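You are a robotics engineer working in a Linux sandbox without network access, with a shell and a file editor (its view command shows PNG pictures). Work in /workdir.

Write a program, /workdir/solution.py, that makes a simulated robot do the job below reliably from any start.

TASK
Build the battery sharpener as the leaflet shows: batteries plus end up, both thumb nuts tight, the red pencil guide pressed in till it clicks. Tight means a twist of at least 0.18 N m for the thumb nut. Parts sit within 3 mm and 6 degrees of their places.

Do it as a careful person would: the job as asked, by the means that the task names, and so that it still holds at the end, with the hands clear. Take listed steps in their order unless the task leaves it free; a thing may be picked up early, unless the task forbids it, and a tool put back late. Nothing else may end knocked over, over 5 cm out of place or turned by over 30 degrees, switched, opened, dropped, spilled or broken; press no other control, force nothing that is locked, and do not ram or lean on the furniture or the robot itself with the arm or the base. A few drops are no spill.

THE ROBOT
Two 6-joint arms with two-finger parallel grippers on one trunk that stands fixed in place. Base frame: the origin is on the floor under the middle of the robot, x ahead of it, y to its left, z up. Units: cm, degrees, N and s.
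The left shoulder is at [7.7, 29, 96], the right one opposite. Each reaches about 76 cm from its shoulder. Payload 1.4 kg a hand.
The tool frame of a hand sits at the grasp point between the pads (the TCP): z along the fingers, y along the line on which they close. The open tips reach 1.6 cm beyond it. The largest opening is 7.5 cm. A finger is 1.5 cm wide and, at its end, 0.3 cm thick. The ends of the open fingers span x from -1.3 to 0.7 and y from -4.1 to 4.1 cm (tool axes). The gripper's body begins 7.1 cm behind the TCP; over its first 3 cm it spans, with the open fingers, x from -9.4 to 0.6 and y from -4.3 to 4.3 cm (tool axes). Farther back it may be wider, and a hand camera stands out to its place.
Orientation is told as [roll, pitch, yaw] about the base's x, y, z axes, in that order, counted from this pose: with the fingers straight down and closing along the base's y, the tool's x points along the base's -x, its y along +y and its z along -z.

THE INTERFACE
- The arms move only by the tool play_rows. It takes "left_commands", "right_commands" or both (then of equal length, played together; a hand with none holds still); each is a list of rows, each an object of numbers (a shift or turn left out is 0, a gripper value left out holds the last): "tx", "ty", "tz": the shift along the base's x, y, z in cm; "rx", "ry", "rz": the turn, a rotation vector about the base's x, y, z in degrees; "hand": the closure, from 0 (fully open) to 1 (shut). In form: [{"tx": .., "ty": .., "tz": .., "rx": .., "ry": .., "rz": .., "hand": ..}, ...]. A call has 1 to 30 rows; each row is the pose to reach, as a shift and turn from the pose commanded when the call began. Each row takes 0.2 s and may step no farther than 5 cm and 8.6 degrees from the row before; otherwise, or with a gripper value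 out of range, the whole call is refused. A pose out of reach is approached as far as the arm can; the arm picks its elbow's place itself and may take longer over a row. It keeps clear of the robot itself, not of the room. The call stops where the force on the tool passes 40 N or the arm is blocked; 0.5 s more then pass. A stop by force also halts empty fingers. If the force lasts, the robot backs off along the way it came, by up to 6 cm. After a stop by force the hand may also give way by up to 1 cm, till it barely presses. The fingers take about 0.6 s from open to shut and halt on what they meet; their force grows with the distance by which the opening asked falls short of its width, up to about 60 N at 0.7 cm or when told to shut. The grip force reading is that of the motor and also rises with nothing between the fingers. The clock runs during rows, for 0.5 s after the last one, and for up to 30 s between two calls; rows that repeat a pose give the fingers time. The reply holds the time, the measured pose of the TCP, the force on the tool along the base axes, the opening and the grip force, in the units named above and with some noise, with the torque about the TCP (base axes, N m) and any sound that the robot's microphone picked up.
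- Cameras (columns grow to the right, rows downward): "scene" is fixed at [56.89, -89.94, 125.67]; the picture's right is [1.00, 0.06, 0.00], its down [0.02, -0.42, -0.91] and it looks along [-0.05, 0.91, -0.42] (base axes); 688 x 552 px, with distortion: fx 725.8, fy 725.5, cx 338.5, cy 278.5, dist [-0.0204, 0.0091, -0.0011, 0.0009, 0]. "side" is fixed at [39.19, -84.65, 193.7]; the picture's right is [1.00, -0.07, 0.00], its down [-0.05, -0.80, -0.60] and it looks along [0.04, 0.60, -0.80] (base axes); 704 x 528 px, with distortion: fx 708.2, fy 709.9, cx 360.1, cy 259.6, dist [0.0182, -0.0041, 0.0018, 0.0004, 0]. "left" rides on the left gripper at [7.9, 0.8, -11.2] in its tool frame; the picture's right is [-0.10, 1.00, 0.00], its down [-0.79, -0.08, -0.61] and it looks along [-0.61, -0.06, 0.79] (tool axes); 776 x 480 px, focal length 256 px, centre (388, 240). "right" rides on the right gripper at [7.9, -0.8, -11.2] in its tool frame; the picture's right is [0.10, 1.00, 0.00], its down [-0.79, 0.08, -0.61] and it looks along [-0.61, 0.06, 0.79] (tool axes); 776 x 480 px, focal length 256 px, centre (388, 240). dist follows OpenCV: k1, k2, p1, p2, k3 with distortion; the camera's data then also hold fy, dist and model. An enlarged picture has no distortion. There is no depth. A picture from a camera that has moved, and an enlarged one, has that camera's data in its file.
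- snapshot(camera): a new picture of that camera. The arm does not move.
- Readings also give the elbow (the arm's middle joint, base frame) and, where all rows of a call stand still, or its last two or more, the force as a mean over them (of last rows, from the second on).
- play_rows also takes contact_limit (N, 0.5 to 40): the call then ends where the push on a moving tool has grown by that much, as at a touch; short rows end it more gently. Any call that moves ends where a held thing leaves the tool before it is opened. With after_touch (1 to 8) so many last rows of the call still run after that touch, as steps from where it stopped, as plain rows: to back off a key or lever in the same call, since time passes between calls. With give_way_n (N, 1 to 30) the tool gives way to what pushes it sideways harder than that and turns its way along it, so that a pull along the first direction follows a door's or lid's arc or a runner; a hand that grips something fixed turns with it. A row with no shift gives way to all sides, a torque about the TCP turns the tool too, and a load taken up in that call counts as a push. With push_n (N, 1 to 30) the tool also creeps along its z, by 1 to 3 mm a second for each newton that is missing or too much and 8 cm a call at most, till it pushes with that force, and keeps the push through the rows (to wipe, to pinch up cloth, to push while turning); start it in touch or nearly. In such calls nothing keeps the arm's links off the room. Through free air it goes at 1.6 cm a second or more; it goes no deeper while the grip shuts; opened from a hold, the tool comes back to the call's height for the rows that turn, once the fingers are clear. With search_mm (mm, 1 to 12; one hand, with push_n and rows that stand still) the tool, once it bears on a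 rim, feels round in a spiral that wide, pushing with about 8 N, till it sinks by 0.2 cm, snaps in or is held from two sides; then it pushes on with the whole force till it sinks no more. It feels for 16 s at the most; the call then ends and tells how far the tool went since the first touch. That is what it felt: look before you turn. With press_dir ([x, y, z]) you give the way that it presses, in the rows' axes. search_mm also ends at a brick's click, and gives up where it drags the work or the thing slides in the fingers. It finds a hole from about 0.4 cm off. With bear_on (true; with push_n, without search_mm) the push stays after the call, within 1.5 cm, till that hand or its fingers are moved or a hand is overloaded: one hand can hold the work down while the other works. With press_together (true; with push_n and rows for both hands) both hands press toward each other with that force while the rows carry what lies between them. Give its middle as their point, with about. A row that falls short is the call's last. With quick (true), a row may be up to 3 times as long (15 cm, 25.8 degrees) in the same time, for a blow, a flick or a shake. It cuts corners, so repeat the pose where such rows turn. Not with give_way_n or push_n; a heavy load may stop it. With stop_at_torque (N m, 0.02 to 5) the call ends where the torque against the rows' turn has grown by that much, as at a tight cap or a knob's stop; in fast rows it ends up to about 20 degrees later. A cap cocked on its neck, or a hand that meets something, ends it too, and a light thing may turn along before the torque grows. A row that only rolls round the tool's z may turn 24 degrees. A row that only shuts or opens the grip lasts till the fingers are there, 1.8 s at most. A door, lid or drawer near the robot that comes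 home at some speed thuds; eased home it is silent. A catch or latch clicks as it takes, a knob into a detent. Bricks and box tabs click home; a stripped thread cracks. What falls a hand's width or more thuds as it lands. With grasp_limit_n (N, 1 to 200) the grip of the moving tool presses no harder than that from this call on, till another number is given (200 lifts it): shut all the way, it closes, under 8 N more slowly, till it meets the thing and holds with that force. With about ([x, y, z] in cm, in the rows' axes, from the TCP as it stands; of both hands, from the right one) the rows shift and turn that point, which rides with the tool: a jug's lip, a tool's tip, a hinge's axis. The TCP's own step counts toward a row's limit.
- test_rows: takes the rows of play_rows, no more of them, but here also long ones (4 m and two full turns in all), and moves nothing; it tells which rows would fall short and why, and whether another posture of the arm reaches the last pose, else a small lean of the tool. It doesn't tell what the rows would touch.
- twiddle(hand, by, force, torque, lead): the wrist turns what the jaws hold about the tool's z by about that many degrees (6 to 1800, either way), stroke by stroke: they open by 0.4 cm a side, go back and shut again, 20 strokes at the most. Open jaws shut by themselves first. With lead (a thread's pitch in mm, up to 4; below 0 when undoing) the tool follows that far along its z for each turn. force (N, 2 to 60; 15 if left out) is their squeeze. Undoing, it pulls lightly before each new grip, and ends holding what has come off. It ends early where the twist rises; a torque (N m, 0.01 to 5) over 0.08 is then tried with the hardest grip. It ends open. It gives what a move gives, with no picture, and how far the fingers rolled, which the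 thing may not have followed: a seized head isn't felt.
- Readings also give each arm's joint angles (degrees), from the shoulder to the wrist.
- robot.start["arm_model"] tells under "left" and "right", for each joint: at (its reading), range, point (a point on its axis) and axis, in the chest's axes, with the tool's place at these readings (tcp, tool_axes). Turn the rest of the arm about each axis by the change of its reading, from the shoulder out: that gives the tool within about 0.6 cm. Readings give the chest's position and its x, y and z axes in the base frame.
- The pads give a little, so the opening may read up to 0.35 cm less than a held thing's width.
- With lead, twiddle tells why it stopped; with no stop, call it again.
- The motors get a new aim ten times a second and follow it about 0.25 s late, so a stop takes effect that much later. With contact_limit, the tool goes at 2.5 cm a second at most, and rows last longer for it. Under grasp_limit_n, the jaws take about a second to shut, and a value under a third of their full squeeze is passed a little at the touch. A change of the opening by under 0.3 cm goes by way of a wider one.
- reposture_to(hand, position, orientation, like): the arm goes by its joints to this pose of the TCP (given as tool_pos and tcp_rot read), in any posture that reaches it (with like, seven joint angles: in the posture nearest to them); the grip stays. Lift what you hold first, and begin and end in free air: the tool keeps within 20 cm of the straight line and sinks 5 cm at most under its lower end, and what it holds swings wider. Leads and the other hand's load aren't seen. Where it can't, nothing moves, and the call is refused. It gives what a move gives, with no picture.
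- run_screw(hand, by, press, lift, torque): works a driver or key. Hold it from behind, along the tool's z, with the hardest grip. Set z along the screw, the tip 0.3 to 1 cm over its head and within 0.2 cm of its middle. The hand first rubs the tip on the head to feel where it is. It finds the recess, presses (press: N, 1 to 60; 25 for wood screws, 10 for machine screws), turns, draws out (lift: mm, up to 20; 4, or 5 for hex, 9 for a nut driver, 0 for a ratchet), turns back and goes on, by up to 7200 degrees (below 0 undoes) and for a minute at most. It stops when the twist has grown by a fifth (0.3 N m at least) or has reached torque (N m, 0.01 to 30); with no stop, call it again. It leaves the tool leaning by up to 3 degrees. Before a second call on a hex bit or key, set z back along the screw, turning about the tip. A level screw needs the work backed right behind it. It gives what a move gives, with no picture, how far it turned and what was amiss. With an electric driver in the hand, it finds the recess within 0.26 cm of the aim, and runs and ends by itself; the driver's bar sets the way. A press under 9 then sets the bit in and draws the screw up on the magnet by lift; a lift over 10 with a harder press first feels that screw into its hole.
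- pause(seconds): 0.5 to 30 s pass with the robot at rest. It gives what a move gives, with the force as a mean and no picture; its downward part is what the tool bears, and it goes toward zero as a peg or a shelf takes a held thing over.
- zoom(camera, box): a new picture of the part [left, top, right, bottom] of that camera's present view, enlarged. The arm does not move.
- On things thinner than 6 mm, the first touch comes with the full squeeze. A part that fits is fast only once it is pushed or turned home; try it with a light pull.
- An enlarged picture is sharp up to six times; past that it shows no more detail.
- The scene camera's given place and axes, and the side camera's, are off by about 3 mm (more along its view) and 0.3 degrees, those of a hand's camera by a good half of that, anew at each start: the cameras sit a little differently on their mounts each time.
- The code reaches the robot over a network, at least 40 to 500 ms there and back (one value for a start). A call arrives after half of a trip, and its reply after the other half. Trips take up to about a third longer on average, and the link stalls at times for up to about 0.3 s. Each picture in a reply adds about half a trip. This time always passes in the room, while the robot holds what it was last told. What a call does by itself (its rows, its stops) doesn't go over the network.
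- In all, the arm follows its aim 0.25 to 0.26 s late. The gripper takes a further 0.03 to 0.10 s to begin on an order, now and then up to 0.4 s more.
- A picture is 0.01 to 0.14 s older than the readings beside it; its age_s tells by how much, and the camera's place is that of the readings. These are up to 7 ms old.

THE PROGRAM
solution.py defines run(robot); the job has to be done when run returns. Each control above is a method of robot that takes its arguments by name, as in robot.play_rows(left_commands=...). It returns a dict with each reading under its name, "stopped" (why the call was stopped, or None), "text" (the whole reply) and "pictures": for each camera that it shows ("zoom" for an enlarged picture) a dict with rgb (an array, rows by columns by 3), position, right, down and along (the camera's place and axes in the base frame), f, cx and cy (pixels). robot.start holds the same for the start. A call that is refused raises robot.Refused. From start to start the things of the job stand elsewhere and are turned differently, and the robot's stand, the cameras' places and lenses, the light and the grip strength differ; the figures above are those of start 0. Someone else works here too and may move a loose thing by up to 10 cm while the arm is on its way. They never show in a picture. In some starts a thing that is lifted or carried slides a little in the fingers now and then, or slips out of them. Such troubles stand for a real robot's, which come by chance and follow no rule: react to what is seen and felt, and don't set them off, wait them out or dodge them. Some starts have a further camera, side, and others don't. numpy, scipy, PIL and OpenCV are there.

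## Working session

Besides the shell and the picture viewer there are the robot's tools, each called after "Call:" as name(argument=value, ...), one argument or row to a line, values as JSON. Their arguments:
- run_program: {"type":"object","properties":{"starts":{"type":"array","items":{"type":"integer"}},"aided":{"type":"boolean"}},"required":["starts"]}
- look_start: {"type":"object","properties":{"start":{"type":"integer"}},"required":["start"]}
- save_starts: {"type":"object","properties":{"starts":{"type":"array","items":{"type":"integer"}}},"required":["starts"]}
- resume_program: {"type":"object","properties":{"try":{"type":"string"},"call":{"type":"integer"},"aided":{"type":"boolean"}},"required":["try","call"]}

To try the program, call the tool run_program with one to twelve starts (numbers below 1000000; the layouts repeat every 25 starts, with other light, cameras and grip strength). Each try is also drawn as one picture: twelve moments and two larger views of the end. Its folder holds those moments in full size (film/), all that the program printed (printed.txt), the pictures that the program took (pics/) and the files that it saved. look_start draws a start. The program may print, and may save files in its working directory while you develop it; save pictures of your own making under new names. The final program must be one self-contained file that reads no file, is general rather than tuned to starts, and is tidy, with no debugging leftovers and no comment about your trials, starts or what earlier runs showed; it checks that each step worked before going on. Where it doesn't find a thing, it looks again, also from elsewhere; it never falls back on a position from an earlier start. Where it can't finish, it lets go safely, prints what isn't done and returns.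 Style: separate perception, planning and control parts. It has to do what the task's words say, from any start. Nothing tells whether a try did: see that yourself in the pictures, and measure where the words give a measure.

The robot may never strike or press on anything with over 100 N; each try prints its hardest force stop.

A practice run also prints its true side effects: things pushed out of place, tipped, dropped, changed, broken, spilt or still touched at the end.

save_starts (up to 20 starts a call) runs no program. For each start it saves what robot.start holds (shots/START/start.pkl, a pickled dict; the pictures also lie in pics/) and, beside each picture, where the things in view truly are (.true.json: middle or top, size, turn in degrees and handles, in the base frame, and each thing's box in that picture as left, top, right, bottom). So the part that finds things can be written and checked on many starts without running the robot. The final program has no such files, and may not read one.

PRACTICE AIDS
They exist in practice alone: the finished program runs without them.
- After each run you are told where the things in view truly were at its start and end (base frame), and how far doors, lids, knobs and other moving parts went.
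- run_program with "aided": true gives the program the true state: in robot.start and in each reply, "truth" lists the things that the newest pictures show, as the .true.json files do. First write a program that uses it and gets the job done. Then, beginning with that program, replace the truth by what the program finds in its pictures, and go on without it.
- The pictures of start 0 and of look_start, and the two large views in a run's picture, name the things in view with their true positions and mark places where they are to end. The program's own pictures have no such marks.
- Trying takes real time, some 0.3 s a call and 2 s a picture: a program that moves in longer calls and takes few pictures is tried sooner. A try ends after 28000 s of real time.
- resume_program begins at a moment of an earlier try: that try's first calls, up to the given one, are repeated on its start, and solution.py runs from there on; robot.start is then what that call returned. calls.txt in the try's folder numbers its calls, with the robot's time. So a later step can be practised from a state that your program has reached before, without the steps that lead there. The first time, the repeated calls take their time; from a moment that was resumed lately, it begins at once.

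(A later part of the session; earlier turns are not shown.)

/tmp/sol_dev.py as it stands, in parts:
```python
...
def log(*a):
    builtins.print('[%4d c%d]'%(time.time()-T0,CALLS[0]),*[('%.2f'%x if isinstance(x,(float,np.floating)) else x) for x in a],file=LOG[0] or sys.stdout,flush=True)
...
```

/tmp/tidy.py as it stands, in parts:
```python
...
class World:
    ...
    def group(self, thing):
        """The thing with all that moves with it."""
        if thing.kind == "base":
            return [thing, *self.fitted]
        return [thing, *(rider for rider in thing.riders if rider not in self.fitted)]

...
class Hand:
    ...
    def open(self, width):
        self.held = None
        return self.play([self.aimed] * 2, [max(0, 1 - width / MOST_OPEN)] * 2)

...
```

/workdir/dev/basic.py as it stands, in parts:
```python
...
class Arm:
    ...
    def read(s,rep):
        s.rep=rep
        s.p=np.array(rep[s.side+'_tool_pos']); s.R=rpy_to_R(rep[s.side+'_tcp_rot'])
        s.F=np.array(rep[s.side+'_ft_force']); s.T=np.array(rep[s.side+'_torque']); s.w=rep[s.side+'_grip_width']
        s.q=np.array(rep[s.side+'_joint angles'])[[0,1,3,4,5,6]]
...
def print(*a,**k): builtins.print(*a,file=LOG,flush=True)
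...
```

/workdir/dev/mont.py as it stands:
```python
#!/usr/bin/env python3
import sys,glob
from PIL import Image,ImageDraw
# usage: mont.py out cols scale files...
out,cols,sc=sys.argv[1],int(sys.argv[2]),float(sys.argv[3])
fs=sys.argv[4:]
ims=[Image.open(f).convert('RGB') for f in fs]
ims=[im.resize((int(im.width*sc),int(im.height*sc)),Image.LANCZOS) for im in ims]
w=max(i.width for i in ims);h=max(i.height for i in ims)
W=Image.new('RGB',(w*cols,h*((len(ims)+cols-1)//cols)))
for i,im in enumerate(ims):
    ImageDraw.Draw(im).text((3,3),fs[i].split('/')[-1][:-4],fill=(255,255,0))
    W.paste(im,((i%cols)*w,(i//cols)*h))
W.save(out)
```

```bash
cd /workdir; grep -n "def views_from_afar" -A22 src/e_survey.py; sed -n 715,885p runs/030_start57/log.txt | grep -E "\] (frame|OFF)" | cut -c1-170; ls runs/030_start57 | head; ls runs/030_start57/ov | sed -n 270,292p; ls runs/030_start57/pics | wc -l; cat dev/kit.py
```

```text
[1769 c609] frame q 0.62 829 shift [-0.07 -0.08 -0.04 -0.5   0.03 -0.01] 259
[1769 c609] OFF [-0.   -0.08 10.88] lean 0.58 yaw -0.01
[1779 c613] frame q 0.67 829 shift [ 0.05  0.06  0.02  0.38 -0.04  0.13] 262
[1779 c613] OFF [ 0.01 -0.04 10.93] lean 0.10 yaw -0.20
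[1790 c617] frame q 0.65 814 shift [-0.02 -0.06  0.05  0.05 -0.04 -0.1 ] 265
[1790 c617] OFF [-0.09 -0.17  9.53] lean 0.15 yaw -0.20
[1804 c621] frame q 0.69 443 shift [-0.    0.06  0.17  0.39  0.13 -0.18] 268
[1804 c621] OFF [-0.11 -0.13  2.87] lean 0.43 yaw 0.10
[1809 c624] frame q 0.66 453 shift [-0.02 -0.44  0.23 -0.01  0.09 -0.22] 271
[1809 c624] OFF [-0.59 -0.11  2.82] lean 0.03 yaw 0.17
[1817 c628] frame q 0.64 466 shift [-0.08  0.03 -0.02 -0.46  0.13 -0.27] 274
[1817 c628] OFF [0.64 0.14 2.9 ] lean 0.38 yaw 0.17
[1827 c632] frame q 0.71 423 shift [-0.07  0.06  0.17  0.47  0.16 -0.21] 277
[1827 c632] OFF [-0.05  0.08  2.67] lean 0.81 yaw -0.32
[1835 c636] frame q 0.70 414 shift [-0.03  0.09  0.18  0.44  0.09 -0.17] 280
[1835 c636] OFF [ 0.04 -0.03  2.66] lean 0.55 yaw 0.05
[1845 c640] frame q 0.74 360 shift [-0.05 -0.45  0.22  0.04  0.13 -0.24] 283
[1845 c640] OFF [-0.52 -0.01  1.61] lean 0.13 yaw 0.15
[1850 c643] frame q 0.73 362 shift [-0.05 -0.44  0.21  0.01  0.12 -0.25] 286
[1850 c643] OFF [-0.53 -0.01  1.6 ] lean 0.11 yaw 0.17
[1862 c647] frame q 0.70 360 shift [-0.03 -0.69  0.25  0.05  0.15 -0.15] 289
[1862 c647] OFF [-0.45 -0.02  1.86] lean 0.34 yaw 0.14
[1876 c651] frame q 0.65 352 shift [-0.12 -0.64  0.25 -0.1   0.1  -0.39] 292
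[1876 c651] OFF [-0.2   0.03  1.76] lean 0.64 yaw -0.03
[1892 c655] frame q 0.69 352 shift [-0.13 -0.61  0.27 -0.17  0.1  -0.45] 295
[1892 c655] OFF [-0.09 -0.07  1.78] lean 0.62 yaw 0.02
[1911 c659] frame q 0.68 339 shift [-0.2  -0.64  0.18 -0.09  0.27 -0.41] 298
[1911 c659] OFF [-0.17  0.15  1.26] lean 0.52 yaw 0.00
[2120 c674] frame q 0.67 377 shift [-0.18 -0.56  0.09 -0.25  0.34 -0.4 ] 301
[2120 c674] OFF [-0.13 -0.14  1.27] lean 1.10 yaw 1.59
[2149 c679] frame q 0.65 762 shift [ 0.16  0.44 -0.11 -0.17 -0.43  0.35] 304
[2149 c679] OFF [ 1.27 -0.36 11.43] lean 1.84 yaw 1.94
[2162 c683] frame q 0.60 838 shift [ 0.01  0.07 -0.04 -0.03  0.19  0.23] 307
[2162 c683] OFF [ 0.05 -0.12 10.98] lean 0.16 yaw -0.12
[2173 c687] frame q 0.67 840 shift [ 0.04  0.05  0.09  0.49 -0.04  0.13] 310
[2173 c687] OFF [-0.01 -0.01 10.74] lean 0.48 yaw -0.20
[2185 c691] frame q 0.67 844 shift [ 0.01  0.02  0.01 -0.02 -0.01  0.07] 313
[2185 c691] OFF [ 0.05 -0.04 10.87] lean 0.22 yaw -0.26
[2200 c695] frame q 0.59 837 shift [-0.05 -0.03 -0.09 -0.35  0.12 -0.13] 316
[2200 c695] OFF [0.03 0.06 9.84] lean 0.31 yaw -0.12
[2218 c699] frame q 0.64 499 shift [-0.12 -0.05 -0.05 -0.2   0.15 -0.44] 319
[2218 c699] OFF [-0.09  0.15  2.85] lean 0.28 yaw 0.22
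[2225 c702] frame q 0.66 429 shift [-0.06  0.    0.14  0.51  0.13 -0.43] 322
[2225 c702] OFF [-0.08  0.09  2.64] lean 0.60 yaw 0.20
[2238 c706] frame q 0.67 439 shift [-0.12 -0.74  0.21 -0.03  0.1  -0.6 ] 325
[2238 c706] OFF [-0.63 -0.05  2.68] lean 0.44 yaw 0.23
[2250 c710] frame q 0.64 411 shift [-0.09 -0.08  0.14  0.88  0.09 -0.42] 328
[2250 c710] OFF [ 0.66 -0.08  2.86] lean 0.74 yaw -0.19
[2261 c714] frame q 0.66 414 shift [-0.06 -0.06  0.16  0.5   0.08 -0.5 ] 331
[2261 c714] OFF [0.07 0.02 2.81] lean 0.30 yaw -0.20
[2272 c718] frame q 0.66 430 shift [-0.11 -0.1   0.18  0.52  0.08 -0.54] 334
[2272 c718] OFF [0.02 0.04 2.81] lean 0.15 yaw 0.19
[2287 c722] frame q 0.66 353 shift [-0.13 -0.59  0.28  0.57  0.31 -0.26] 337
[2287 c722] OFF [-0.61  0.1   1.41] lean 0.32 yaw 0.03
[2293 c725] frame q 0.66 353 shift [-0.13 -0.59  0.27  0.47  0.26 -0.31] 340
[2293 c725] OFF [-0.6   0.1   1.43] lean 0.32 yaw 0.08
[2316 c729] frame q 0.68 355 shift [-0.08 -0.63  0.28 -0.22  0.11 -0.51] 343
[2316 c729] OFF [-0.26 -0.04  1.93] lean 1.17 yaw 0.20
[2340 c733] frame q 0.70 363 shift [-0.09 -0.8   0.23  0.22  0.22 -0.48] 346
[2340 c733] OFF [-0.42 -0.03  1.95] lean 0.22 yaw 0.20
[2366 c737] frame q 0.68 350 shift [-0.15 -0.71  0.26 -0.2   0.13 -0.63] 349
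[2366 c737] OFF [-0.18  0.06  1.74] lean 1.00 yaw 0.15
[2400 c741] frame q 0.67 329 shift [-0.23 -0.67  0.16  0.01  0.36 -0.68] 352
[2400 c741] OFF [-0.11  0.26  1.28] lean 0.84 yaw -0.01
calls.txt
film
film.png
log.txt
ov
pics
printed.txt
solution.py
270_afar.jpg
271_seat.jpg
272_held_hood.jpg
273_afar.jpg
274_seat.jpg
275_held_hood.jpg
276_afar.jpg
277_seat.jpg
278_held_hood.jpg
279_afar.jpg
280_seat.jpg
281_held_hood.jpg
282_afar.jpg
283_seat.jpg
284_held_hood.jpg
285_afar.jpg
286_seat.jpg
287_held_hood.jpg
288_afar.jpg
289_seat.jpg
290_held_hood.jpg
291_afar.jpg
292_seat.jpg
1082
"""Development helpers: logging, overlays, world seeded from the truth."""
import os
os.environ.setdefault('OMP_NUM_THREADS','1');os.environ.setdefault('OPENBLAS_NUM_THREADS','1')
import sys;sys.path[:0]=['/workdir/src','/workdir/dev']
import builtins,pickle,time,json,glob,ctypes
try:
    _c=ctypes.CDLL('libc.so.6');_c.mallopt(-1,1<<25);_c.mallopt(-3,1<<25)
except Exception: pass
import numpy as np
from PIL import Image
np.set_printoptions(precision=2,suppress=True,linewidth=250)
T0=time.time();LOG=[None];COUNT=[0];CALLS=[0]
def log(*a):
    builtins.print('[%4d c%d]'%(time.time()-T0,CALLS[0]),*[('%.2f'%x if isinstance(x,(float,np.floating)) else x) for x in a],file=LOG[0] or sys.stdout,flush=True)
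def trace(h,goal,n,opt):
    e=goal.twist_to(h.pose)
    snd=h.heard and 'HEARD '+h.heard
    log('   .',h.side[0],n,'to',goal.p,'err',e[:3],'%.1fdeg'%np.degrees(np.linalg.norm(e[3:])),'F',h.force.round(0),'T',h.torque,'w',h.opening,opt or '',h.stopped or '',snd or '')
def show(tag,view,bodies,others=()):
    from c_vision import outline
    im=(255*(view.rgb/255)**.7).astype(np.uint8)
    for b in bodies:
        l=outline(view,[b],[o for o in [*bodies,*others] if o is not b],b.pose.p,5)
        for u,v in np.rint(l.pixels).astype(int): im[v,u]=(255,255,0)
    COUNT[0]+=1;os.makedirs('ov',exist_ok=True)
    Image.fromarray(im[::-1,::-1] if im.shape[1]==776 else im).save('ov/%03d_%s.jpg'%(COUNT[0],tag.replace(' ','_')),quality=90)
    return COUNT[0]
builtins.log=log;builtins.trace=trace;builtins.show=show
class Counting:
    def __init__(s,robot): s._r=robot;s.start=robot.start;s.Refused=robot.Refused;s.last=robot.start
    def __getattr__(s,k):
        f=getattr(s._r,k)
        def g(**kw):
            r=f(**kw);CALLS[0]+=1;s.last=r;return r
        return g
KIND={'sharpener base':'base','sharpener hood':'hood'}
def truth_of(st):
    T={}
    for f in glob.glob('/workdir/shots/%d/pics/*.true.json'%st):
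        for t in json.load(open(f))['things']: T[t['name'],tuple(t['centre'])]=t
    return list(T.values())
def bodies_of(truth):
    from b_models import Body,upright
    return [Body(KIND.get(t['name'],t['name']),upright([*t['centre'][:2],t['foot_top_z'][0]],t['yaw'])) for t in truth]
class Fake:
    Refused=Exception
    def __init__(s,st): s.start=pickle.load(open('/workdir/shots/%d/start.pkl'%st,'rb'))
def keep(tag,world,views,close,thing):
    COUNT[0]+=1
    pack=lambda vs:[(v.rgb,v.focal,v.centre,v.pose,v.screens) for v in vs]
    pickle.dump((world,pack(views),pack(close),thing),open('%s_%03d.pkl'%(tag,COUNT[0]),'wb'))
builtins.keep=keep
```

```bash
cd /workdir; grep -n "def views_from_afar" -A22 src/*.py | cut -d- -f3- ; grep -n "def frame" -A8 src/*.py | cut -d- -f3-; cd runs/030_start57/ov; python3 /workdir/dev/mont.py /tmp/m.png 2 1 268_seat.jpg 283_seat.jpg 281_held_hood.jpg 282_afar.jpg
```

```text
src/g_hand.py:224:    def views_from_afar(self, body, points):
        """Enlarged views of a body and the points from the fixed cameras, each posed so that it shows the body where it is."""
        for view in self.fixed_zooms(np.vstack([body.corners, points])):
            seen = sight([view], [body], [], (0.6, 0.6, 0.6, 0.01, 0.01, 0.01), 1.5)
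            log("afar", seen.quality, seen.count, body.pose.twist_to(seen.pose) * [1, 1, 1, 57, 57, 57], show("afar", view, [body.at(seen.pose)]))  # dev
            if seen.quality > 0.55 and seen.count > 100:
                view.place(body.pose @ seen.pose.inverse() @ view.pose)
                yield view

    def hand_shot(self, hand):
        view = hand.look()
        view.screens += self.bulk(hand)
        return Shot(view, hand)

    def tour(self, shots, hand, marks, count, heights):
        """Yields shots of the marks from new places, and parks the hand."""
        taken = [hand.chain.true_pose(shot.read) for shot in shots if shot.hand is hand]
        for tool in plan_views(self.world, hand, marks, count, heights, taken):
            try:
                hand.travel(tool)
            except Setback:
                continue
            hand.settle(tool)
src/b_models.py:21:def frame(half_x, half_y, z):
    return polyline(*[(a * half_x, b * half_y, z) for a, b in ((1, 1), (-1, 1), (-1, -1), (1, -1), (1, 1))])


def posts(half_x, half_y, z0, z1):
    return [Line((x, y, z0), (x, y, z1)) for x in (-half_x, half_x) for y in (-half_y, half_y)]


POST, DRIVE_PIN, IDLER_PIN = (-8.2, 0.0), (-4.4, 0.0), (-0.5, 0.0)

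src/e_survey.py:28:    def frame(self):
        """The big parts by which the sharpener's pose is seen."""
        return self.fitted_as("hood") or [self.base, *self.fitted_as("gear deck")]

    def loose(self, kind):
        return [thing for thing in self.things if thing.kind == kind and thing not in self.fitted]

    def fitted_as(self, kind):
        return [thing for thing in self.fitted if thing.kind == kind]
```

View /tmp/m.png

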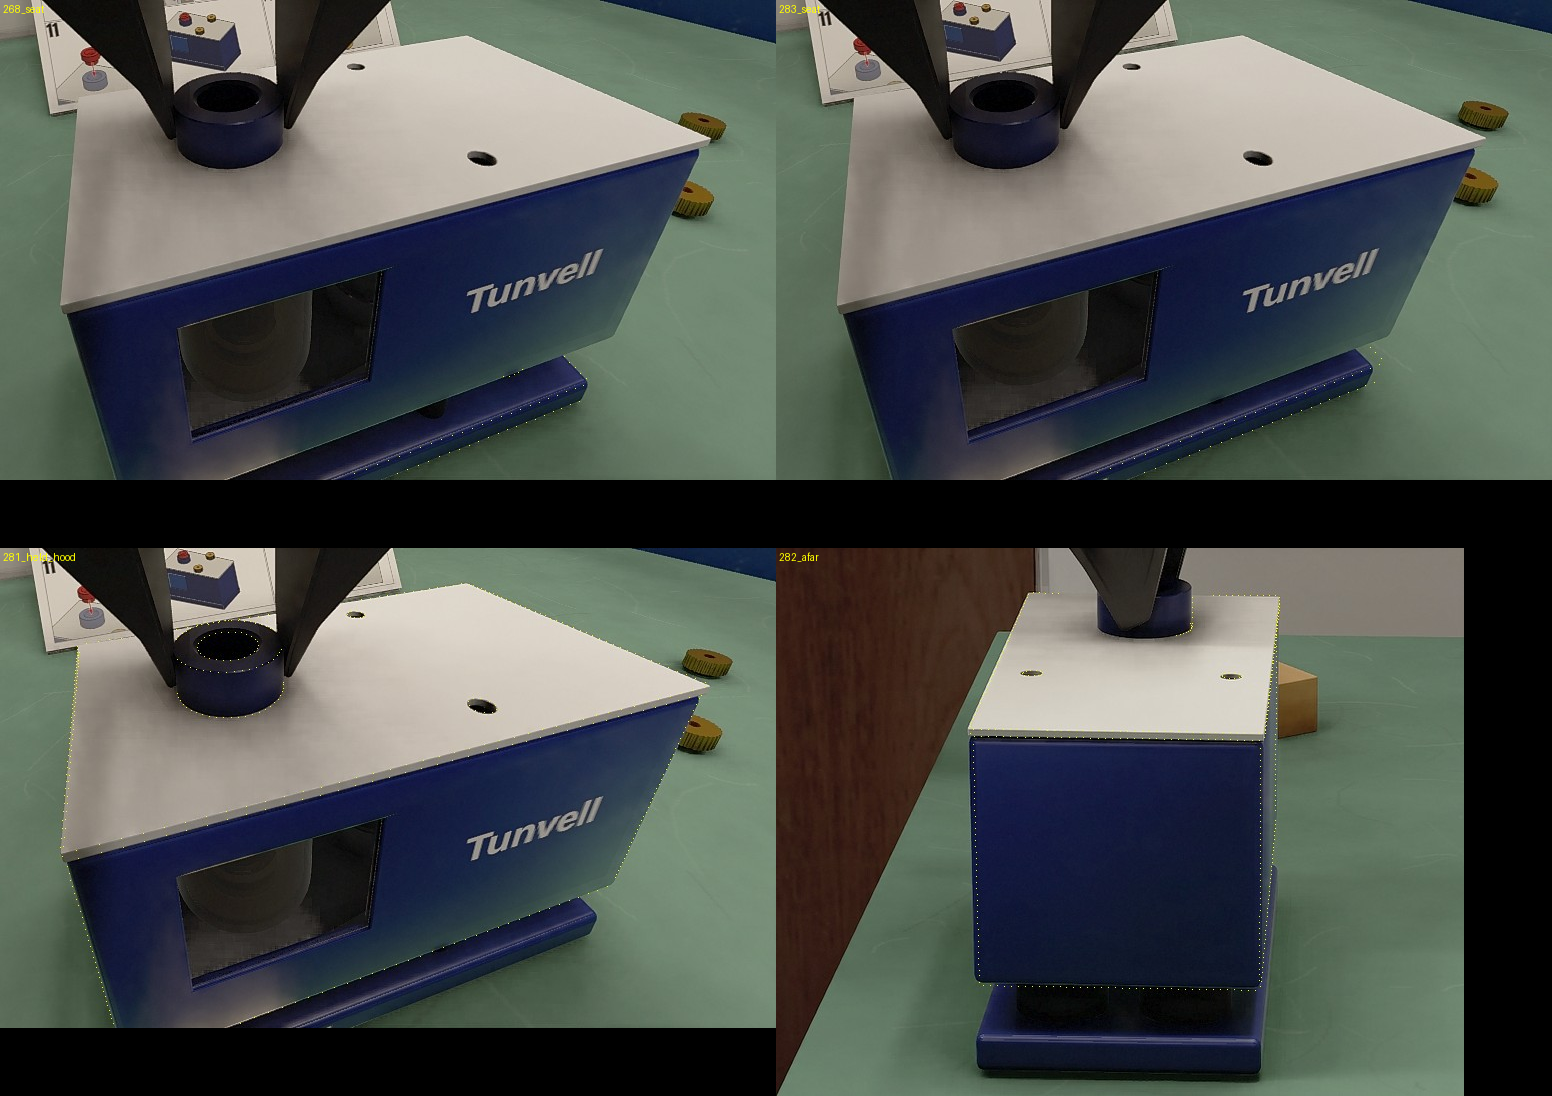

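```bash
cd /workdir; cat > /tmp/hoodstat.py <<'E'
import glob,re,numpy as np
np.set_printoptions(precision=2,suppress=True,linewidth=200)
for f in sorted(glob.glob('runs/02[3-9]*/log.txt')+glob.glob('runs/03*/log.txt')):
    L=open(f).read().split('\n')
    try: i=next(k for k,l in enumerate(L) if '== hood direct' in l)
    except StopIteration: continue
    out=[];fr=None;na=0;nas=[]
    for l in L[i+1:]:
        if '########' in l or 'STUCK' in l: 
            out.append('STUCK' if 'STUCK' in l else '');break
        if '] afar' in l: na+=1
        m=re.search(r'frame q (\S+) (\d+) shift \[(.*?)\]',l)
        if m: fr=np.array(m.group(3).split(),float);nas.append(na);na=0
        m=re.search(r'OFF \[(.*?)\]',l)
        if m:
            o=np.array(m.group(1).split(),float)
            if 1.2<o[2]<5: out.append('%.1f:(%.2f %.2f %.2f)'%(o[2],*fr[:3]))
    print(f.split('/')[1],max(nas or [0]),re.search(r'direct (.*)',L[i]).group(1)[:1],' '.join(out[:5]),out[-1])
E
python3 /tmp/hoodstat.py; sed -n 636,642p runs/030_start57/calls.txt | cut -c1-200; ls runs/030_start57/pics | sed -n 600,612p
```

```text
023_start0 2 l 2.8:(-0.03 -0.21 0.09) 2.8:(-0.08 -0.25 0.07) 2.8:(-0.03 -0.20 0.09) 1.6:(-0.03 -0.13 0.06) 1.6:(-0.04 -0.15 0.06) 
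023_start4 2 l 2.8:(0.06 0.05 0.10) 2.8:(0.07 0.05 0.08) 1.5:(-0.00 -0.00 0.10) 1.5:(0.00 -0.00 0.11) 2.0:(0.07 0.10 0.00) 
023_start6 2 l 2.8:(-0.03 -0.19 0.02) 2.8:(-0.04 -0.18 0.04) 2.7:(-0.08 -0.24 0.16) 3.0:(-0.01 -0.14 0.02) 2.8:(-0.08 -0.22 0.05) STUCK
023_start7 2 l 2.9:(-0.08 0.07 0.04) 2.9:(-0.08 0.07 0.04) 1.6:(-0.09 0.09 0.01) 1.6:(-0.10 0.08 0.00) 1.9:(-0.08 0.11 0.03) 
023_start8 2 l 3.1:(-0.04 0.24 0.03) 3.1:(-0.02 0.27 0.06) 2.6:(0.02 -0.04 0.12) 2.9:(0.02 0.16 -0.04) 2.8:(-0.01 0.09 -0.02) 
023_start9 2 l 2.8:(-0.01 0.18 0.09) 2.8:(-0.01 0.17 0.08) 2.9:(-0.02 0.12 0.01) 1.7:(0.01 0.30 -0.03) 1.8:(0.01 0.30 -0.04) 
024_start0 2 l 2.8:(-0.02 -0.16 0.09) 2.8:(-0.01 -0.17 0.09) 1.7:(-0.00 -0.07 0.02) 1.7:(-0.00 -0.07 0.03) 1.4:(-0.01 -0.14 -0.07) STUCK
024_start1 2 l 2.8:(0.00 0.04 0.02) 2.8:(0.00 0.04 0.02) 3.0:(-0.01 -0.07 -0.15) 2.7:(0.04 0.08 -0.06) 1.6:(0.02 0.04 -0.06) STUCK
024_start11 2 l 2.7:(-0.15 0.01 0.17) 2.7:(-0.16 0.01 0.17) 2.7:(-0.05 0.06 0.13) 1.9:(-0.01 0.40 -0.10) 1.9:(-0.01 0.39 -0.10) 
024_start12 2 l 2.8:(-0.05 -0.02 0.07) 2.8:(-0.05 -0.03 0.07) 2.8:(-0.02 0.08 0.14) 2.8:(0.00 0.05 0.09) 2.7:(-0.10 -0.00 0.18) 
024_start2 2 l 2.9:(-0.12 0.04 0.05) 2.9:(-0.12 0.04 0.05) 2.6:(-0.13 0.03 0.04) 1.7:(-0.12 0.16 0.05) 1.7:(-0.11 0.18 0.04) 
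024_start6 2 l 2.9:(-0.04 -0.12 0.18) 2.9:(-0.05 -0.13 0.18) 2.6:(-0.00 -0.12 0.27) 1.8:(-0.06 -0.13 0.21) 1.8:(-0.07 -0.12 0.21) 
024_start9 2 l 2.9:(-0.06 0.09 0.02) 2.9:(-0.06 0.08 0.01) 2.8:(-0.05 0.02 -0.03) 1.7:(-0.03 0.19 -0.03) 1.7:(-0.01 0.22 -0.05) STUCK
026_start10 0 r  
026_start13 2 r 2.7:(0.06 0.16 0.07) 2.7:(0.05 0.19 0.06) 2.9:(-0.06 0.16 0.08) 2.8:(0.06 0.13 0.01) 1.5:(0.02 0.21 0.04) STUCK
026_start14 2 r 2.8:(0.09 0.01 0.21) 2.8:(0.10 0.01 0.22) 2.8:(-0.09 0.02 0.28) 2.7:(-0.07 0.10 0.24) 3.0:(-0.09 0.04 0.16) STUCK
026_start15 2 l 2.9:(-0.07 0.06 -0.04) 2.9:(-0.07 0.06 -0.03) 2.5:(-0.11 0.12 0.15) 2.8:(-0.12 0.13 0.13) 2.8:(-0.10 0.18 0.10) 
026_start16 2 l 3.0:(0.02 0.01 -0.02) 3.0:(0.01 0.00 0.00) 1.8:(0.00 0.07 0.03) 1.8:(0.02 0.12 -0.02) 1.8:(0.02 0.11 -0.01) 
026_start17 2 l 2.9:(-0.17 0.04 0.07) 2.9:(-0.17 0.04 0.06) 1.7:(0.00 0.34 -0.14) 1.7:(0.01 0.33 -0.13) 1.8:(0.02 0.07 -0.03) STUCK
026_start19 2 l 2.7:(-0.14 0.09 0.09) 2.9:(-0.10 0.12 -0.05) 2.8:(-0.14 0.16 0.00) 1.6:(-0.18 0.04 -0.04) 1.6:(-0.17 0.01 -0.05) STUCK
028_start22 2 r 2.9:(-0.05 0.37 -0.02) 2.9:(-0.05 0.36 -0.00) 2.8:(-0.02 0.20 0.05) 1.6:(-0.08 0.22 0.10) 1.6:(-0.04 0.26 0.02) STUCK
028_start23 2 l 2.9:(-0.05 0.09 0.05) 2.9:(-0.04 0.10 0.04) 1.8:(0.01 0.10 -0.01) 1.8:(0.01 0.10 -0.01) 1.9:(0.06 0.09 -0.02) 
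028_start24 2 l 2.9:(-0.02 0.16 0.04) 2.9:(-0.01 0.17 0.03) 2.7:(0.05 0.14 -0.02) 2.8:(0.08 0.23 -0.01) 1.5:(-0.01 -0.09 0.12) 
028_start41 2 l 2.8:(-0.04 -0.02 0.03) 2.8:(-0.03 -0.03 0.05) 3.0:(0.06 0.10 0.01) 2.6:(0.07 0.13 0.05) 2.8:(0.03 0.06 0.01) 
028_start43 2 l 2.7:(0.01 0.06 0.11) 2.7:(0.02 0.05 0.11) 2.8:(0.01 -0.01 0.18) 1.8:(-0.01 0.07 0.08) 1.8:(-0.01 0.07 0.09) 
030_start50 1 l 2.9:(0.01 -0.07 0.20) 2.9:(0.01 0.01 0.19) 2.7:(0.06 0.06 0.28) 2.8:(-0.01 0.04 0.17) 2.9:(-0.05 0.19 0.09) 
030_start51 1 l 2.8:(-0.02 -0.04 -0.25) 2.9:(0.01 -0.04 -0.28) 2.6:(-0.05 -0.09 -0.17) 1.8:(0.03 0.01 -0.32) 1.8:(0.03 0.01 -0.32) 
030_start53 1 r 2.8:(-0.06 0.03 0.09) 2.8:(-0.05 0.06 0.06) 2.8:(-0.08 0.04 0.09) 2.8:(-0.04 0.01 0.05) 2.9:(-0.08 0.03 0.04) 
030_start55 1 l 2.8:(-0.06 -0.02 0.02) 2.5:(-0.01 -0.66 0.31) 3.1:(0.12 0.09 0.07) 2.9:(-0.03 -0.00 -0.08) 2.9:(0.00 -0.00 -0.06) STUCK
030_start56 1 l 2.9:(-0.04 0.01 0.07) 2.9:(-0.04 0.01 0.04) 2.6:(-0.03 0.06 0.13) 2.7:(-0.06 0.00 0.14) 2.7:(-0.08 0.03 0.13) 
030_start57 1 l 2.9:(-0.00 0.06 0.17) 2.8:(-0.02 -0.44 0.23) 2.9:(-0.08 0.03 -0.02) 2.7:(-0.07 0.06 0.17) 2.7:(-0.03 0.09 0.18) STUCK
030_start70 1 r 2.8:(-0.05 0.15 -0.01) 2.8:(-0.05 0.13 -0.00) 2.8:(-0.03 0.02 0.01) 2.8:(0.00 -0.01 0.02) 1.5:(-0.02 0.01 0.06) 
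030_start71 1 l 2.8:(-0.04 0.11 0.06) 2.8:(-0.04 0.11 0.05) 1.8:(-0.09 0.04 0.03) 1.8:(-0.09 0.04 0.03) 1.8:(-0.08 0.04 0.04) 
636 1258.0 s zoom
637 1263.0 s play_rows
638 1263.3 s zoom
639 1263.6 s zoom
640 1264.0 s zoom
641 1264.7 s zoom
642 1265.1 s zoom
561_zoom.png
565_zoom.json
565_zoom.png
568_zoom.json
568_zoom.png
569_zoom.json
569_zoom.png
571_zoom.json
571_zoom.png
572_zoom.json
572_zoom.png
574_zoom.json
574_zoom.png
```

```bash
cd /workdir; sed -n 1,225p src/g_hand.py
```

```text
from f_plan import *
# ======================================================================================
# Control: one hand with its camera
# ======================================================================================

GENTLE = 20  # N; joint friction alone reads up to about 15


class Setback(Exception):
    """A move didn't work out; the suspect, if any, may not be where it was thought to be."""

    def __init__(self, reason, suspect=None):
        super().__init__(reason)
        self.suspect = suspect


class Hand:
    """Poses given to and told by a hand are true ones; read and aim are in the robot's own reckoning."""

    def __init__(self, robot, side, world):
        self.robot, self.side, self.world, self.chain = robot, side, world, Chain(robot.start, side)
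        self.clicks, self.bad_poses = 0, []
        self.note(robot.start)
        self.aim, self.closure, self.held, self.hang = self.read, 0.0, None, 0.0
        self.lens = robot.start["pictures"][side]
        self.mount = self.told_mount = self.read.inverse() @ camera_pose(self.lens)

    def note(self, reply):
        side = self.side
        turned = Rotation.from_euler("xyz", reply[f"{side}_tcp_rot"], degrees=True).as_matrix()
        self.read = Pose(reply[f"{side}_tool_pos"], turned @ FINGERS_DOWN)
        self.force = np.array(reply.get(f"{side}_mean force", reply[f"{side}_ft_force"]))
        self.torque, self.opening = np.array(reply[f"{side}_torque"]), reply[f"{side}_grip_width"]
        self.stopped, self.heard = reply.get("stopped"), str(reply.get("heard") or "")
        self.clicks += "snap" in self.heard or "click" in self.heard

    @property
    def pose(self):
        return self.chain.true_pose(self.read)

    @property
    def aimed(self):
        return self.chain.true_pose(self.aim)

    @property
    def pressing(self):
        """How far the hand is kept above where it would hang free; a cm is some 10 N."""
        return max(0.0, self.pose.p[2] - self.aimed.p[2] - self.hang)

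    @property
    def slipped(self):
        return self.held is not None and self.opening < 0.5 * grip_width(self.held.kind, self.held.pose.inverse())

    def play(self, poses, closures=None, **options):
        """Goes through the poses, a row for each; tells whether it got to the end."""
        readings = [self.chain.reading_for(pose) for pose in poses]
        closures = [self.closure] * len(poses) if closures is None else closures
        for first in range(0, len(readings), 30):
            rows = []
            for reading, closure in zip(readings[first:first + 30], closures[first:]):
                twist = self.aim.twist_to(reading)
                rows.append(dict(zip(("tx", "ty", "tz", "rx", "ry", "rz", "hand"),
                                     map(float, (*twist[:3], *np.degrees(twist[3:]), closure)))))
            try:
                self.note(self.robot.play_rows(**{f"{self.side}_commands": rows}, **options))
            except self.robot.Refused as refusal:
                raise Setback(f"a move was refused ({refusal})") from refusal
            self.closure = rows[-1]["hand"]
            self.aim = self.aim_after([self.aim, *readings[first:first + 30]])
            trace(self, poses[first + len(rows) - 1], len(rows), options)  # dev
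            if self.slipped:
                raise Setback(f"the {self.held.kind} slipped out of the hand")
            if self.stopped:
                return False
        return True

    def aim_after(self, readings):
        """The pose that stays commanded after a call that was to pass through these readings."""
        if not self.stopped:
            return readings[-1]
        if "line" not in self.stopped:
            return self.read
        passed = [a.moved(a.twist_to(b) * share) for a, b in zip(readings, readings[1:]) for share in np.linspace(0, 1, 9)]
        return min(passed, key=lambda pose: np.linalg.norm(pose.twist_to(self.read) * (1, 1, 1, 5, 5, 5)))

    def line(self, start, goal, step):
        twist = start.twist_to(goal)
        count = 1 + int(max(np.linalg.norm(twist[:3]) / step, np.degrees(np.linalg.norm(twist[3:])) / min(6, 4 * step)))
        return [start.moved(twist * (i + 1) / count) for i in range(count)]

    def move(self, goal, step=1.5, rest=0, **options):
        return self.play(self.line(self.aimed, goal, step) + [goal] * rest, **options)

    def settle(self, goal):
        """Comes to the goal in a dwindling spiral, which leaves friction and play evenly spread."""
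        spiral = [goal.shifted(radius * direction(120 * i)) for i, radius in enumerate(np.linspace(0.35, 0.04, 9))]
        self.play(self.line(self.aimed, spiral[0], 1.0) + spiral[1:] + [goal] * 2)
        self.hang = self.pose.p[2] - self.aimed.p[2]

    def swing(self, pivot, degrees, sink=0.0, step=7.0, **options):
        """Turns the tool about the upright line through the pivot."""
        twist = np.r_[0, 0, -sink, 0, 0, np.radians(degrees)]
        arc = [self.aimed.moved(twist * share, pivot) for share in np.linspace(0, 1, 2 + int(abs(degrees) / step))[1:]]
        return self.play(arc + arc[-1:] * 2, **options)

    def reach(self, goal, **options):
        """Moves slowly to the goal, and makes up for the way that it falls short."""
        if self.move(goal, step=0.5, rest=1, **options) and np.linalg.norm(goal.p - self.pose.p) > 0.12:
            self.move(self.aimed.shifted(0.8 * (goal.p - self.pose.p)), rest=1, **options)

    def sink(self, start, depth, rows, sway=0.17, rock=0.0, pivot=None, lead=(), **options):
        """Goes down from start, swaying in ever new directions and rocking by so many degrees about the pivot."""
        poses = list(lead)
        for row in range(1, rows + 1):
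            fade = min(1, (rows - row) / 3)
            shift = sway * fade * np.sin(1.2 * row) * direction(23 * row) - UP * depth * min(1, row / (rows - 3))
            poses.append(start.moved(np.r_[shift, UP * np.radians(rock) * fade * np.sin(0.7 * row)], pivot))
        return self.play(poses, **options)

    def follow(self, route):
        poses = []
        for first, last in zip(route, route[1:]):
            gap = stance_gap(first, last)
            if gap > 0.01:
                count = 1 + int(max(gap / 2.2, (abs(last - first)[[0, 3, 4, 5]]).sum() / 7))
                poses += [pose_of(self.chain, stance) for stance in np.linspace(first, last, count + 1)[1:]]
                poses.append(poses[-1])
        return self.play(poses)

    def travel(self, goal, thing=None):
        """Goes to the goal clear of everything, with the thing that it holds."""
        room = Room.of(self.world, self.world.group(thing) if thing else ())
        route = plan_route(self.chain, room, Load.of(self.opening, self.held), self.aimed, goal)
        if route is None:
            self.bad_poses.append(goal)
            raise Setback("there is no clear way")
        if not self.follow(route):
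            raise Setback(f"the arm stopped on its way ({self.stopped})")
        if not thing and np.linalg.norm(self.aim.twist_to(self.read) * (1, 1, 1, 20, 20, 20)) > 0.5:
            self.aim = self.read
            self.move(goal)

    def park(self):
        """Goes high up to its own side; where it finds no clear way, it first rises straight."""
        goal = tool_pose((29, 1.3 * self.chain.foot[1], self.world.table + 31), -0.5 * self.chain.foot[1], 20)
        for tries_left in range(4, -1, -1):
            try:
                return self.travel(goal) if np.linalg.norm(self.pose.p - goal.p) > 2 else None
            except Setback:
                if not tries_left:
                    raise
                self.move(self.pose.shifted(3 * UP - 0.5 * direction(heading(self.pose.p - self.chain.foot))), contact_limit=GENTLE)

    def open(self, width):
        self.held = None
        return self.play([self.aimed] * 2, [max(0, 1 - width / MOST_OPEN)] * 2)

    def let_go(self, rise):
        self.open(self.opening + 1.12)
        self.move(self.aimed.lifted(rise), step=0.8)

    def shut(self, force):
        return self.play([self.aimed] * 3, [1.0] * 3, grasp_limit_n=force)

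    def spans(self, thing):
        """Whether the shut fingers stand as far apart as they do on this thing."""
        return abs(self.opening + 0.15 - grip_width(thing.kind, thing.pose.inverse() @ self.pose)) < 0.4

    def view_from(self, tool):
        """The camera's geometry with the tool at this pose."""
        return View.of(self.lens, tool @ self.mount)

    def screens(self):
        return [piece.at(self.pose, 0.08) for piece in finger_pieces(self.opening) + PALM[:2]]

    def look(self, points=None):
        """A picture, enlarged round the points if any are given."""
        if points is None:
            picture = self.robot.snapshot(camera=self.side)["pictures"][self.side]
        else:
            box = zoom_box(self.view_from(self.pose), points)
            picture = self.robot.zoom(camera=self.side, box=box)["pictures"]["zoom"]
        self.read = camera_pose(picture) @ self.told_mount.inverse()
        return View.of(picture, self.pose @ self.mount, self.screens())

    def find_mount(self):
        """Measures how the camera sits on the gripper, if the fingers are plain to see."""
        view = self.look(self.pose(list(itertools.product((-2.5, 1), (-5, 5), (-1, 2.2)))))
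        mount, quality = fit_mount(View(view.rgb, view.focal, view.centre, self.told_mount), self.opening)
        log("mount", self.side, quality, self.told_mount.twist_to(mount) * [1, 1, 1, 57, 57, 57])  # dev
        if quality > 0.7:
            self.mount = mount


def zoom_box(view, points):
    """The part of a view, of its own proportions, that holds the points."""
    pixels = np.clip(view.project(points)[0], 0, view.size)
    low, high = pixels.min(0), pixels.max(0)
    size = view.size * np.clip(1.08 * ((high - low) / view.size).max(), 1 / 6, 1)
    corner = np.clip((low + high - size) / 2, 0, view.size - size)
    return [int(value) for value in (*corner, *(corner + size))]


class Scout:
    """Looks the table over with all cameras."""

    HIGH, LOW = (31, 35), (9, 18)  # the hand's heights over the table: above everything, and as at work

    def __init__(self, robot, world, hands):
        self.robot, self.world, self.hands = robot, world, hands
        self.cameras = {name: View.of(picture) for name, picture in robot.start["pictures"].items() if name in ("scene", "side")}

    def bulk(self, without=None):
        return [piece for hand in self.hands if hand is not without for piece in hand.chain.bulk(hand.read, hand.opening)]

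    def fixed_shots(self):
        return [Shot(View.of(self.robot.snapshot(camera=name)["pictures"][name], camera.pose, self.bulk()))
                for name, camera in self.cameras.items()]

    def fixed_zooms(self, points):
        for name, camera in self.cameras.items():
            yield View.of(self.robot.zoom(camera=name, box=zoom_box(camera, points))["pictures"]["zoom"], camera.pose, self.bulk())

    def views_from_afar(self, body, points):
        """Enlarged views of a body and the points from the fixed cameras, each posed so that it shows the body where it is."""
```

```bash
cd /workdir; ls runs/030_start57/pics | grep -E "^6(3[6-9]|4[0-3])"; cat runs/030_start57/pics/638_zoom.json; echo; cat runs/030_start57/pics/640_zoom.json; echo; grep -n "^def grasp_on" -A22 src/f_plan.py; grep -E "== hood|mount" runs/030_start5[57]/log.txt; nproc; free -g
```

```text
639_zoom.json
639_zoom.png
643_zoom.json
643_zoom.png


164:def grasp_on(kind, axis, yaw, tilt):
165-    """The tool's pose in a part's frame that has the axis in the middle of the pads' touching piece.
166-
167-    A hand that leans far out grips higher, to keep its camera off the table, and with its fingertips, for reach.
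168-    """
169-    grip, axes = GRIPS[kind], tool_pose((0, 0, 0), yaw, tilt).R
170-    tips, case = ((piece.corners @ axes[2]).min() for piece in (FINGERS[0][1], CAMERA_CASE))
171-    bite = 0.65 if tilt < 57 else 0.35
172-    height = np.clip(0.7 - case, grip.floor - tips, grip.top - bite - tips)
173-    pad = PAD[(PAD[:, 2] > 0.2) | (tilt < 55)] @ axes.T
174-    return Pose(np.r_[axis - pad[pad[:, 2] + height < grip.top, :2].mean(0), height], axes)
175-
176-
177-def grip_width(kind, grasp):
178-    """How wide a part is between the fingers; one that has fallen may be gripped by its two ends, or by its teeth."""
179-    if abs(grasp.R[2, 1]) > 0.7:
180-        return Body(kind, Pose()).height
181-    return 2 * (GEAR_RADII[kind] if kind in GEAR_RADII and grasp((0, 0, 0.9))[2] < 0.95 else GRIPS[kind].radius)
182-
183-
184-def open_width(kind, gap=0.9):
185-    return min(MOST_OPEN, 2 * (GRIPS[kind].radius + gap))
186-
runs/030_start55/log.txt:[   2 c2] mount left 0.88 [-0.08  0.01  0.17  0.21  0.27 -0.05]
runs/030_start55/log.txt:[   6 c4] mount right 0.89 [-0.28  0.16  0.2   0.04  0.19 -0.02]
runs/030_start55/log.txt:[1578 c568] == hood [46.   19.5  73.96] right 3.06 [42. 56.] [20. 56.] 0
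runs/030_start55/log.txt:[1630 c586] == hood direct left 4.67 [-10.  28.] [-10.  28.] 0
runs/030_start55/log.txt:[2858 c798] == hood direct left 5.16 [-1. 21.] [ 1. 21.] 0
runs/030_start55/log.txt:[3644 c1006]    . r 25 to [47.61 -3.74 86.96] err [ 0.11 -0.33  0.02] 110.2deg F [4. 3. 1.] T [-0.04  0.12 -0.01] w 2.46 {'stop_at_torque': 0.15} stopped in row 8 (right hand): the torque grew by the amount asked; the commanded pose is now the measured one 
runs/030_start55/log.txt:[3671 c1013]    . r 30 to [47.66 -4.1  85.75] err [ 0.34 -0.19  1.06] 52.4deg F [6. 2. 4.] T [-0.06  0.11 -0.07] w 2.46 {'stop_at_torque': 0.26} stopped in row 11 (right hand): the torque grew by the amount asked; the commanded pose is now the measured one 
runs/030_start55/log.txt:[3671 c1013] TWIST True -0.07 stopped in row 11 (right hand): the torque grew by the amount asked; the commanded pose is now the measured one
runs/030_start55/log.txt:[4225 c1128]    . r 25 to [40.28 -3.9  87.29] err [ 0.31 -0.15 -0.2 ] 99.9deg F [2. 2. 1.] T [-0.01 -0.15 -0.14] w 2.44 {'stop_at_torque': 0.15} stopped in row 11 (right hand): the torque grew by the amount asked; the commanded pose is now the measured one 
runs/030_start55/log.txt:[4252 c1135]    . r 30 to [40.5  -4.03 85.88] err [ 0.19 -0.21  1.19] 55.0deg F [-7. -6.  1.] T [ 0.13 -0.09 -0.03] w 2.41 {'stop_at_torque': 0.26} stopped in row 10 (right hand): the torque grew by the amount asked; the commanded pose is now the measured one 
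runs/030_start55/log.txt:[4252 c1135] TWIST True -0.03 stopped in row 10 (right hand): the torque grew by the amount asked; the commanded pose is now the measured one
runs/030_start55/log.txt:[4278 c1147]    . r 30 to [47.68 -4.07 85.93] err [ 0.25 -0.04  0.8 ] 59.3deg F [ 0. -1.  2.] T [ 0.02 -0.01 -0.03] w 2.43 {'stop_at_torque': 0.26} stopped in row 5 (right hand): the torque grew by the amount asked; the commanded pose is now the measured one 
runs/030_start55/log.txt:[4278 c1147] TWIST True -0.03 stopped in row 5 (right hand): the torque grew by the amount asked; the commanded pose is now the measured one
runs/030_start55/log.txt:[4313 c1159]    . r 30 to [40.53 -4.38 85.96] err [0.21 0.02 0.83] 54.2deg F [-2. -1.  1.] T [ 0.01 -0.04 -0.03] w 2.44 {'stop_at_torque': 0.26} stopped in row 10 (right hand): the torque grew by the amount asked; the commanded pose is now the measured one 
runs/030_start55/log.txt:[4313 c1159] TWIST True -0.03 stopped in row 10 (right hand): the torque grew by the amount asked; the commanded pose is now the measured one
runs/030_start57/log.txt:[   6 c2] mount left 0.86 [-0.25 -0.04  0.14  0.03  0.01  0.01]
runs/030_start57/log.txt:[   9 c4] mount right 0.90 [-0.13  0.05  0.17  0.05  0.1   0.04]
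runs/030_start57/log.txt:[1650 c563] == hood [58.    9.   73.91] right 3.58 [48. 53.] [40. 53.] 0
runs/030_start57/log.txt:[1699 c582] == hood direct left 4.59 [-12.  28.] [-10.  28.] 0
runs/030_start57/log.txt:[3218 c854] == hood direct left 5.97 [-42.  28.] [-40.  27.] 0
runs/030_start57/log.txt:[4015 c1056]    . l 25 to [49.62  6.87 87.05] err [-0.45 -0.15 -0.02] 96.6deg F [-1.  0.  0.] T [ 0.05 -0.05 -0.12] w 2.44 {'stop_at_torque': 0.15} stopped in row 11 (left hand): the torque grew by the amount asked; the commanded pose is now the measured one 
runs/030_start57/log.txt:[4040 c1063]    . l 30 to [48.97  6.53 85.87] err [ 0.11 -0.26  1.  ] 54.1deg F [ 1. -1.  3.] T [-0.03 -0.07 -0.11] w 2.45 {'stop_at_torque': 0.26} stopped in row 10 (left hand): the torque grew by the amount asked; the commanded pose is now the measured one 
runs/030_start57/log.txt:[4040 c1063] TWIST True -0.11 stopped in row 10 (left hand): the torque grew by the amount asked; the commanded pose is now the measured one
runs/030_start57/log.txt:[4589 c1185]    . l 25 to [42.19  6.77 87.2 ] err [-0.27 -0.23 -0.13] 102.6deg F [ 5. -3.  2.] T [-0.05  0.03 -0.1 ] w 2.46 {'stop_at_torque': 0.15} stopped in row 9 (left hand): the torque grew by the amount asked; the commanded pose is now the measured one 
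runs/030_start57/log.txt:[4620 c1192]    . l 30 to [42.09  6.54 85.96] err [-0.31 -0.27  1.12] 58.3deg F [-2.  2.  2.] T [-0.1   0.07 -0.01] w 2.42 {'stop_at_torque': 0.26} stopped in row 7 (left hand): the torque grew by the amount asked; the commanded pose is now the measured one 
runs/030_start57/log.txt:[4620 c1192] TWIST True -0.01 stopped in row 7 (left hand): the torque grew by the amount asked; the commanded pose is now the measured one
runs/030_start57/log.txt:[4652 c1204]    . l 30 to [48.96  6.69 86.17] err [ 0.13 -0.35  0.8 ] 58.9deg F [ 4. -3.  4.] T [0.08 0.1  0.01] w 2.50 {'stop_at_torque': 0.26} stopped in row 5 (left hand): the torque grew by the amount asked; the commanded pose is now the measured one 
runs/030_start57/log.txt:[4652 c1204] TWIST True 0.01 stopped in row 5 (left hand): the torque grew by the amount asked; the commanded pose is now the measured one
runs/030_start57/log.txt:[4689 c1216]    . l 30 to [41.68  6.43 85.95] err [-0.03 -0.31  0.87] 58.8deg F [2. 0. 3.] T [-0.23 -0.02  0.  ] w 2.45 {'stop_at_torque': 0.26} stopped in row 7 (left hand): the torque grew by the amount asked; the commanded pose is now the measured one 
runs/030_start57/log.txt:[4689 c1216] TWIST True 0.00 stopped in row 7 (left hand): the torque grew by the amount asked; the commanded pose is now the measured one
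2
               total        used        free      shared  buff/cache   available
Mem:               3           0           3           0           0           3
Swap:              0           0           0cat: runs/030_start57/pics/638_zoom.json: No such file or directory
cat: runs/030_start57/pics/640_zoom.json: No such file or directory
```

```bash
cd /workdir; cat runs/030_start57/pics/639_zoom.json | tr -d ' \n' | cut -c1-600; echo; cat runs/030_start57/pics/643_zoom.json | tr -d ' \n' | cut -c1-600; echo; ls runs/030_start57/pics | grep -E "^(6|7)[0-9][0-9]_.*png" | tr '\n' ' '; grep -n "base" runs/030_start57/log.txt | head; cat runs/030_start57/printed.txt | head -20
```

```text
{"position":[46.44,15.97,94.13],"right":[0.2529,0.9656,0.0608],"down":[0.36,-0.1521,0.9205],"along":[0.898,-0.211,-0.386],"f":436.9,"cx":547.5,"cy":409.3,"age_s":0.029}

{"position":[46.06,16.14,91.42],"right":[0.2533,0.9655,0.0606],"down":[0.3637,-0.1532,0.9188],"along":[0.8964,-0.2107,-0.39],"f":434.0,"cx":549.0,"cy":406.6,"age_s":0.049}

600_zoom.png 601_zoom.png 603_zoom.png 604_zoom.png 606_zoom.png 607_zoom.png 609_zoom.png 610_zoom.png 613_zoom.png 614_zoom.png 618_zoom.png 622_zoom.png 626_zoom.png 629_zoom.png 634_zoom.png 639_zoom.png 643_zoom.png 647_zoom.png 651_zoom.png 652_zoom.png 653_zoom.png 655_zoom.png 656_zoom.png 657_zoom.png 659_zoom.png 660_zoom.png 661_zoom.png 664_zoom.png 665_zoom.png 666_zoom.png 668_zoom.png 669_zoom.png 670_zoom.png 672_zoom.png 673_zoom.png 674_zoom.png 675_zoom.png 676_zoom.png 677_zoom.png 679_zoom.png 680_zoom.png 681_zoom.png 683_zoom.png 684_zoom.png 685_zoom.png 687_zoom.png 688_zoom.png 689_zoom.png 691_zoom.png 692_zoom.png 693_zoom.png 694_zoom.png 695_zoom.png 696_zoom.png 698_zoom.png 699_zoom.png 700_zoom.png 702_zoom.png 703_zoom.png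 704_zoom.png 706_zoom.png 707_zoom.png 708_zoom.png 710_zoom.png 711_zoom.png 712_zoom.png 726_zoom.png 727_zoom.png 728_zoom.png 731_zoom.png 732_zoom.png 733_zoom.png 735_zoom.png 736_zoom.png 737_zoom.png 739_zoom.png 740_zoom.png 741_zoom.png 744_zoom.png 745_zoom.png 746_zoom.png 748_zoom.png 749_zoom.png 750_zoom.png 752_zoom.png 753_zoom.png 754_zoom.png 755_zoom.png 756_zoom.png 757_zoom.png 759_zoom.png 760_zoom.png 761_zoom.png 763_zoom.png 764_zoom.png 765_zoom.png 767_zoom.png 768_zoom.png 769_zoom.png 771_zoom.png 772_zoom.png 773_zoom.png 775_zoom.png 776_zoom.png 777_zoom.png 778_zoom.png 779_zoom.png 780_zoom.png 782_zoom.png 783_zoom.png 784_zoom.png 786_zoom.png 787_zoom.png 788_zoom.png 790_zoom.png 791_zoom.png 792_zoom.png 794_zoom.png 795_zoom.png 796_zoom.png 8:[  27 c5] stock ['leaflet', 'motor block', 'drive gear', 'cutter head'] [('hood', 0.61), ('base', 0.64), ('leaflet', 0.52), ('motor block', 0.55), ('battery', 0.76), ('battery', 0.7), ('pencil guide', 0.69), ('thumb nut', 0.76), ('thumb nut', 0.75), ('idler gear', 0.61), ('gear deck', 0.59), ('drive gear', 0.5), ('shavings cup', 0.74), ('ring gear', 0.78), ('cutter head', 0.47), ('spacer', 0.72), ('spacer', 0.66), ('spacer', 0.66)] 1
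25:[ 146 c21] stock [] [('hood', 0.77), ('base', 0.7), ('leaflet', 0.71), ('motor block', 0.71), ('battery', 0.83), ('battery', 0.82), ('pencil guide', 0.81), ('thumb nut', 0.83), ('thumb nut', 0.82), ('idler gear', 0.79), ('gear deck', 0.88), ('drive gear', 0.85), ('shavings cup', 0.83), ('ring gear', 0.84), ('cutter head', 0.73), ('spacer', 0.83), ('spacer', 0.82), ('spacer', 0.8)] 8
59:[ 251 c54] WORLD 73.91 [('hood', 64.5, -29.1, -82), ('base', 60.5, 5.0, -103), ('leaflet', 76.7, 3.9, -87), ("leaflet's foot", 76.7, 3.9, -87), ('motor block', 47.9, 43.2, 37), ('motor', 47.9, 43.2, 37), ('battery', 52.7, -23.2, 0), ('battery', 49.2, -4.9, 0), ('pencil guide', 41.4, 28.0, 0), ('thumb nut', 47.9, -17.7, 0), ('thumb nut', 53.4, -28.4, 0), ('idler gear', 50.7, 20.6, 0), ('gear deck', 65.4, 28.0, -104), ('drive gear', 39.7, 15.5, 0), ('shavings cup', 41.1, -22.5, 0), ('ring gear', 40.4, -32.7, 0), ('cutter head', 51.3, -10.6, 0), ('spacer', 45.3, 7.1, 0), ('spacer', 52.0, 34.4, 0), ('spacer', 50.8, 26.7, 0)]
61:[ 262 c54] == base to [53.5   7.5  73.91] -70.00 left 0.85 (-63.13691765341113, 35.0)
64:[ 272 c57] standing base q 0.81 536 shift [ 0.09  0.01 -0.12] lean 0.33 19
67:[ 276 c60] standing base q 0.85 526 shift [-0.03  0.06 -0.13] lean 0.37 20
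71:[ 282 c64] held base q 0.83 502 change [-0.08  0.06  0.02 -0.22 -0.4  -0.11] pinch [ 1.21  5.54 10.79] 21
73:[ 287 c66] held base q 0.85 501 change [-0.03  0.    0.02 -0.06 -0.22 -0.01] pinch [ 1.18  5.55 10.79] 22
78:[ 294 c71] standing base q 0.85 576 shift [ 0.   -0.13  0.02] lean 0.19 23
201:[ 531 c172] == base to [46.    9.   73.91] -90.00 left 0.32 (-39.58563657212733, 21.000000000000004)
The sharpener is built.
```

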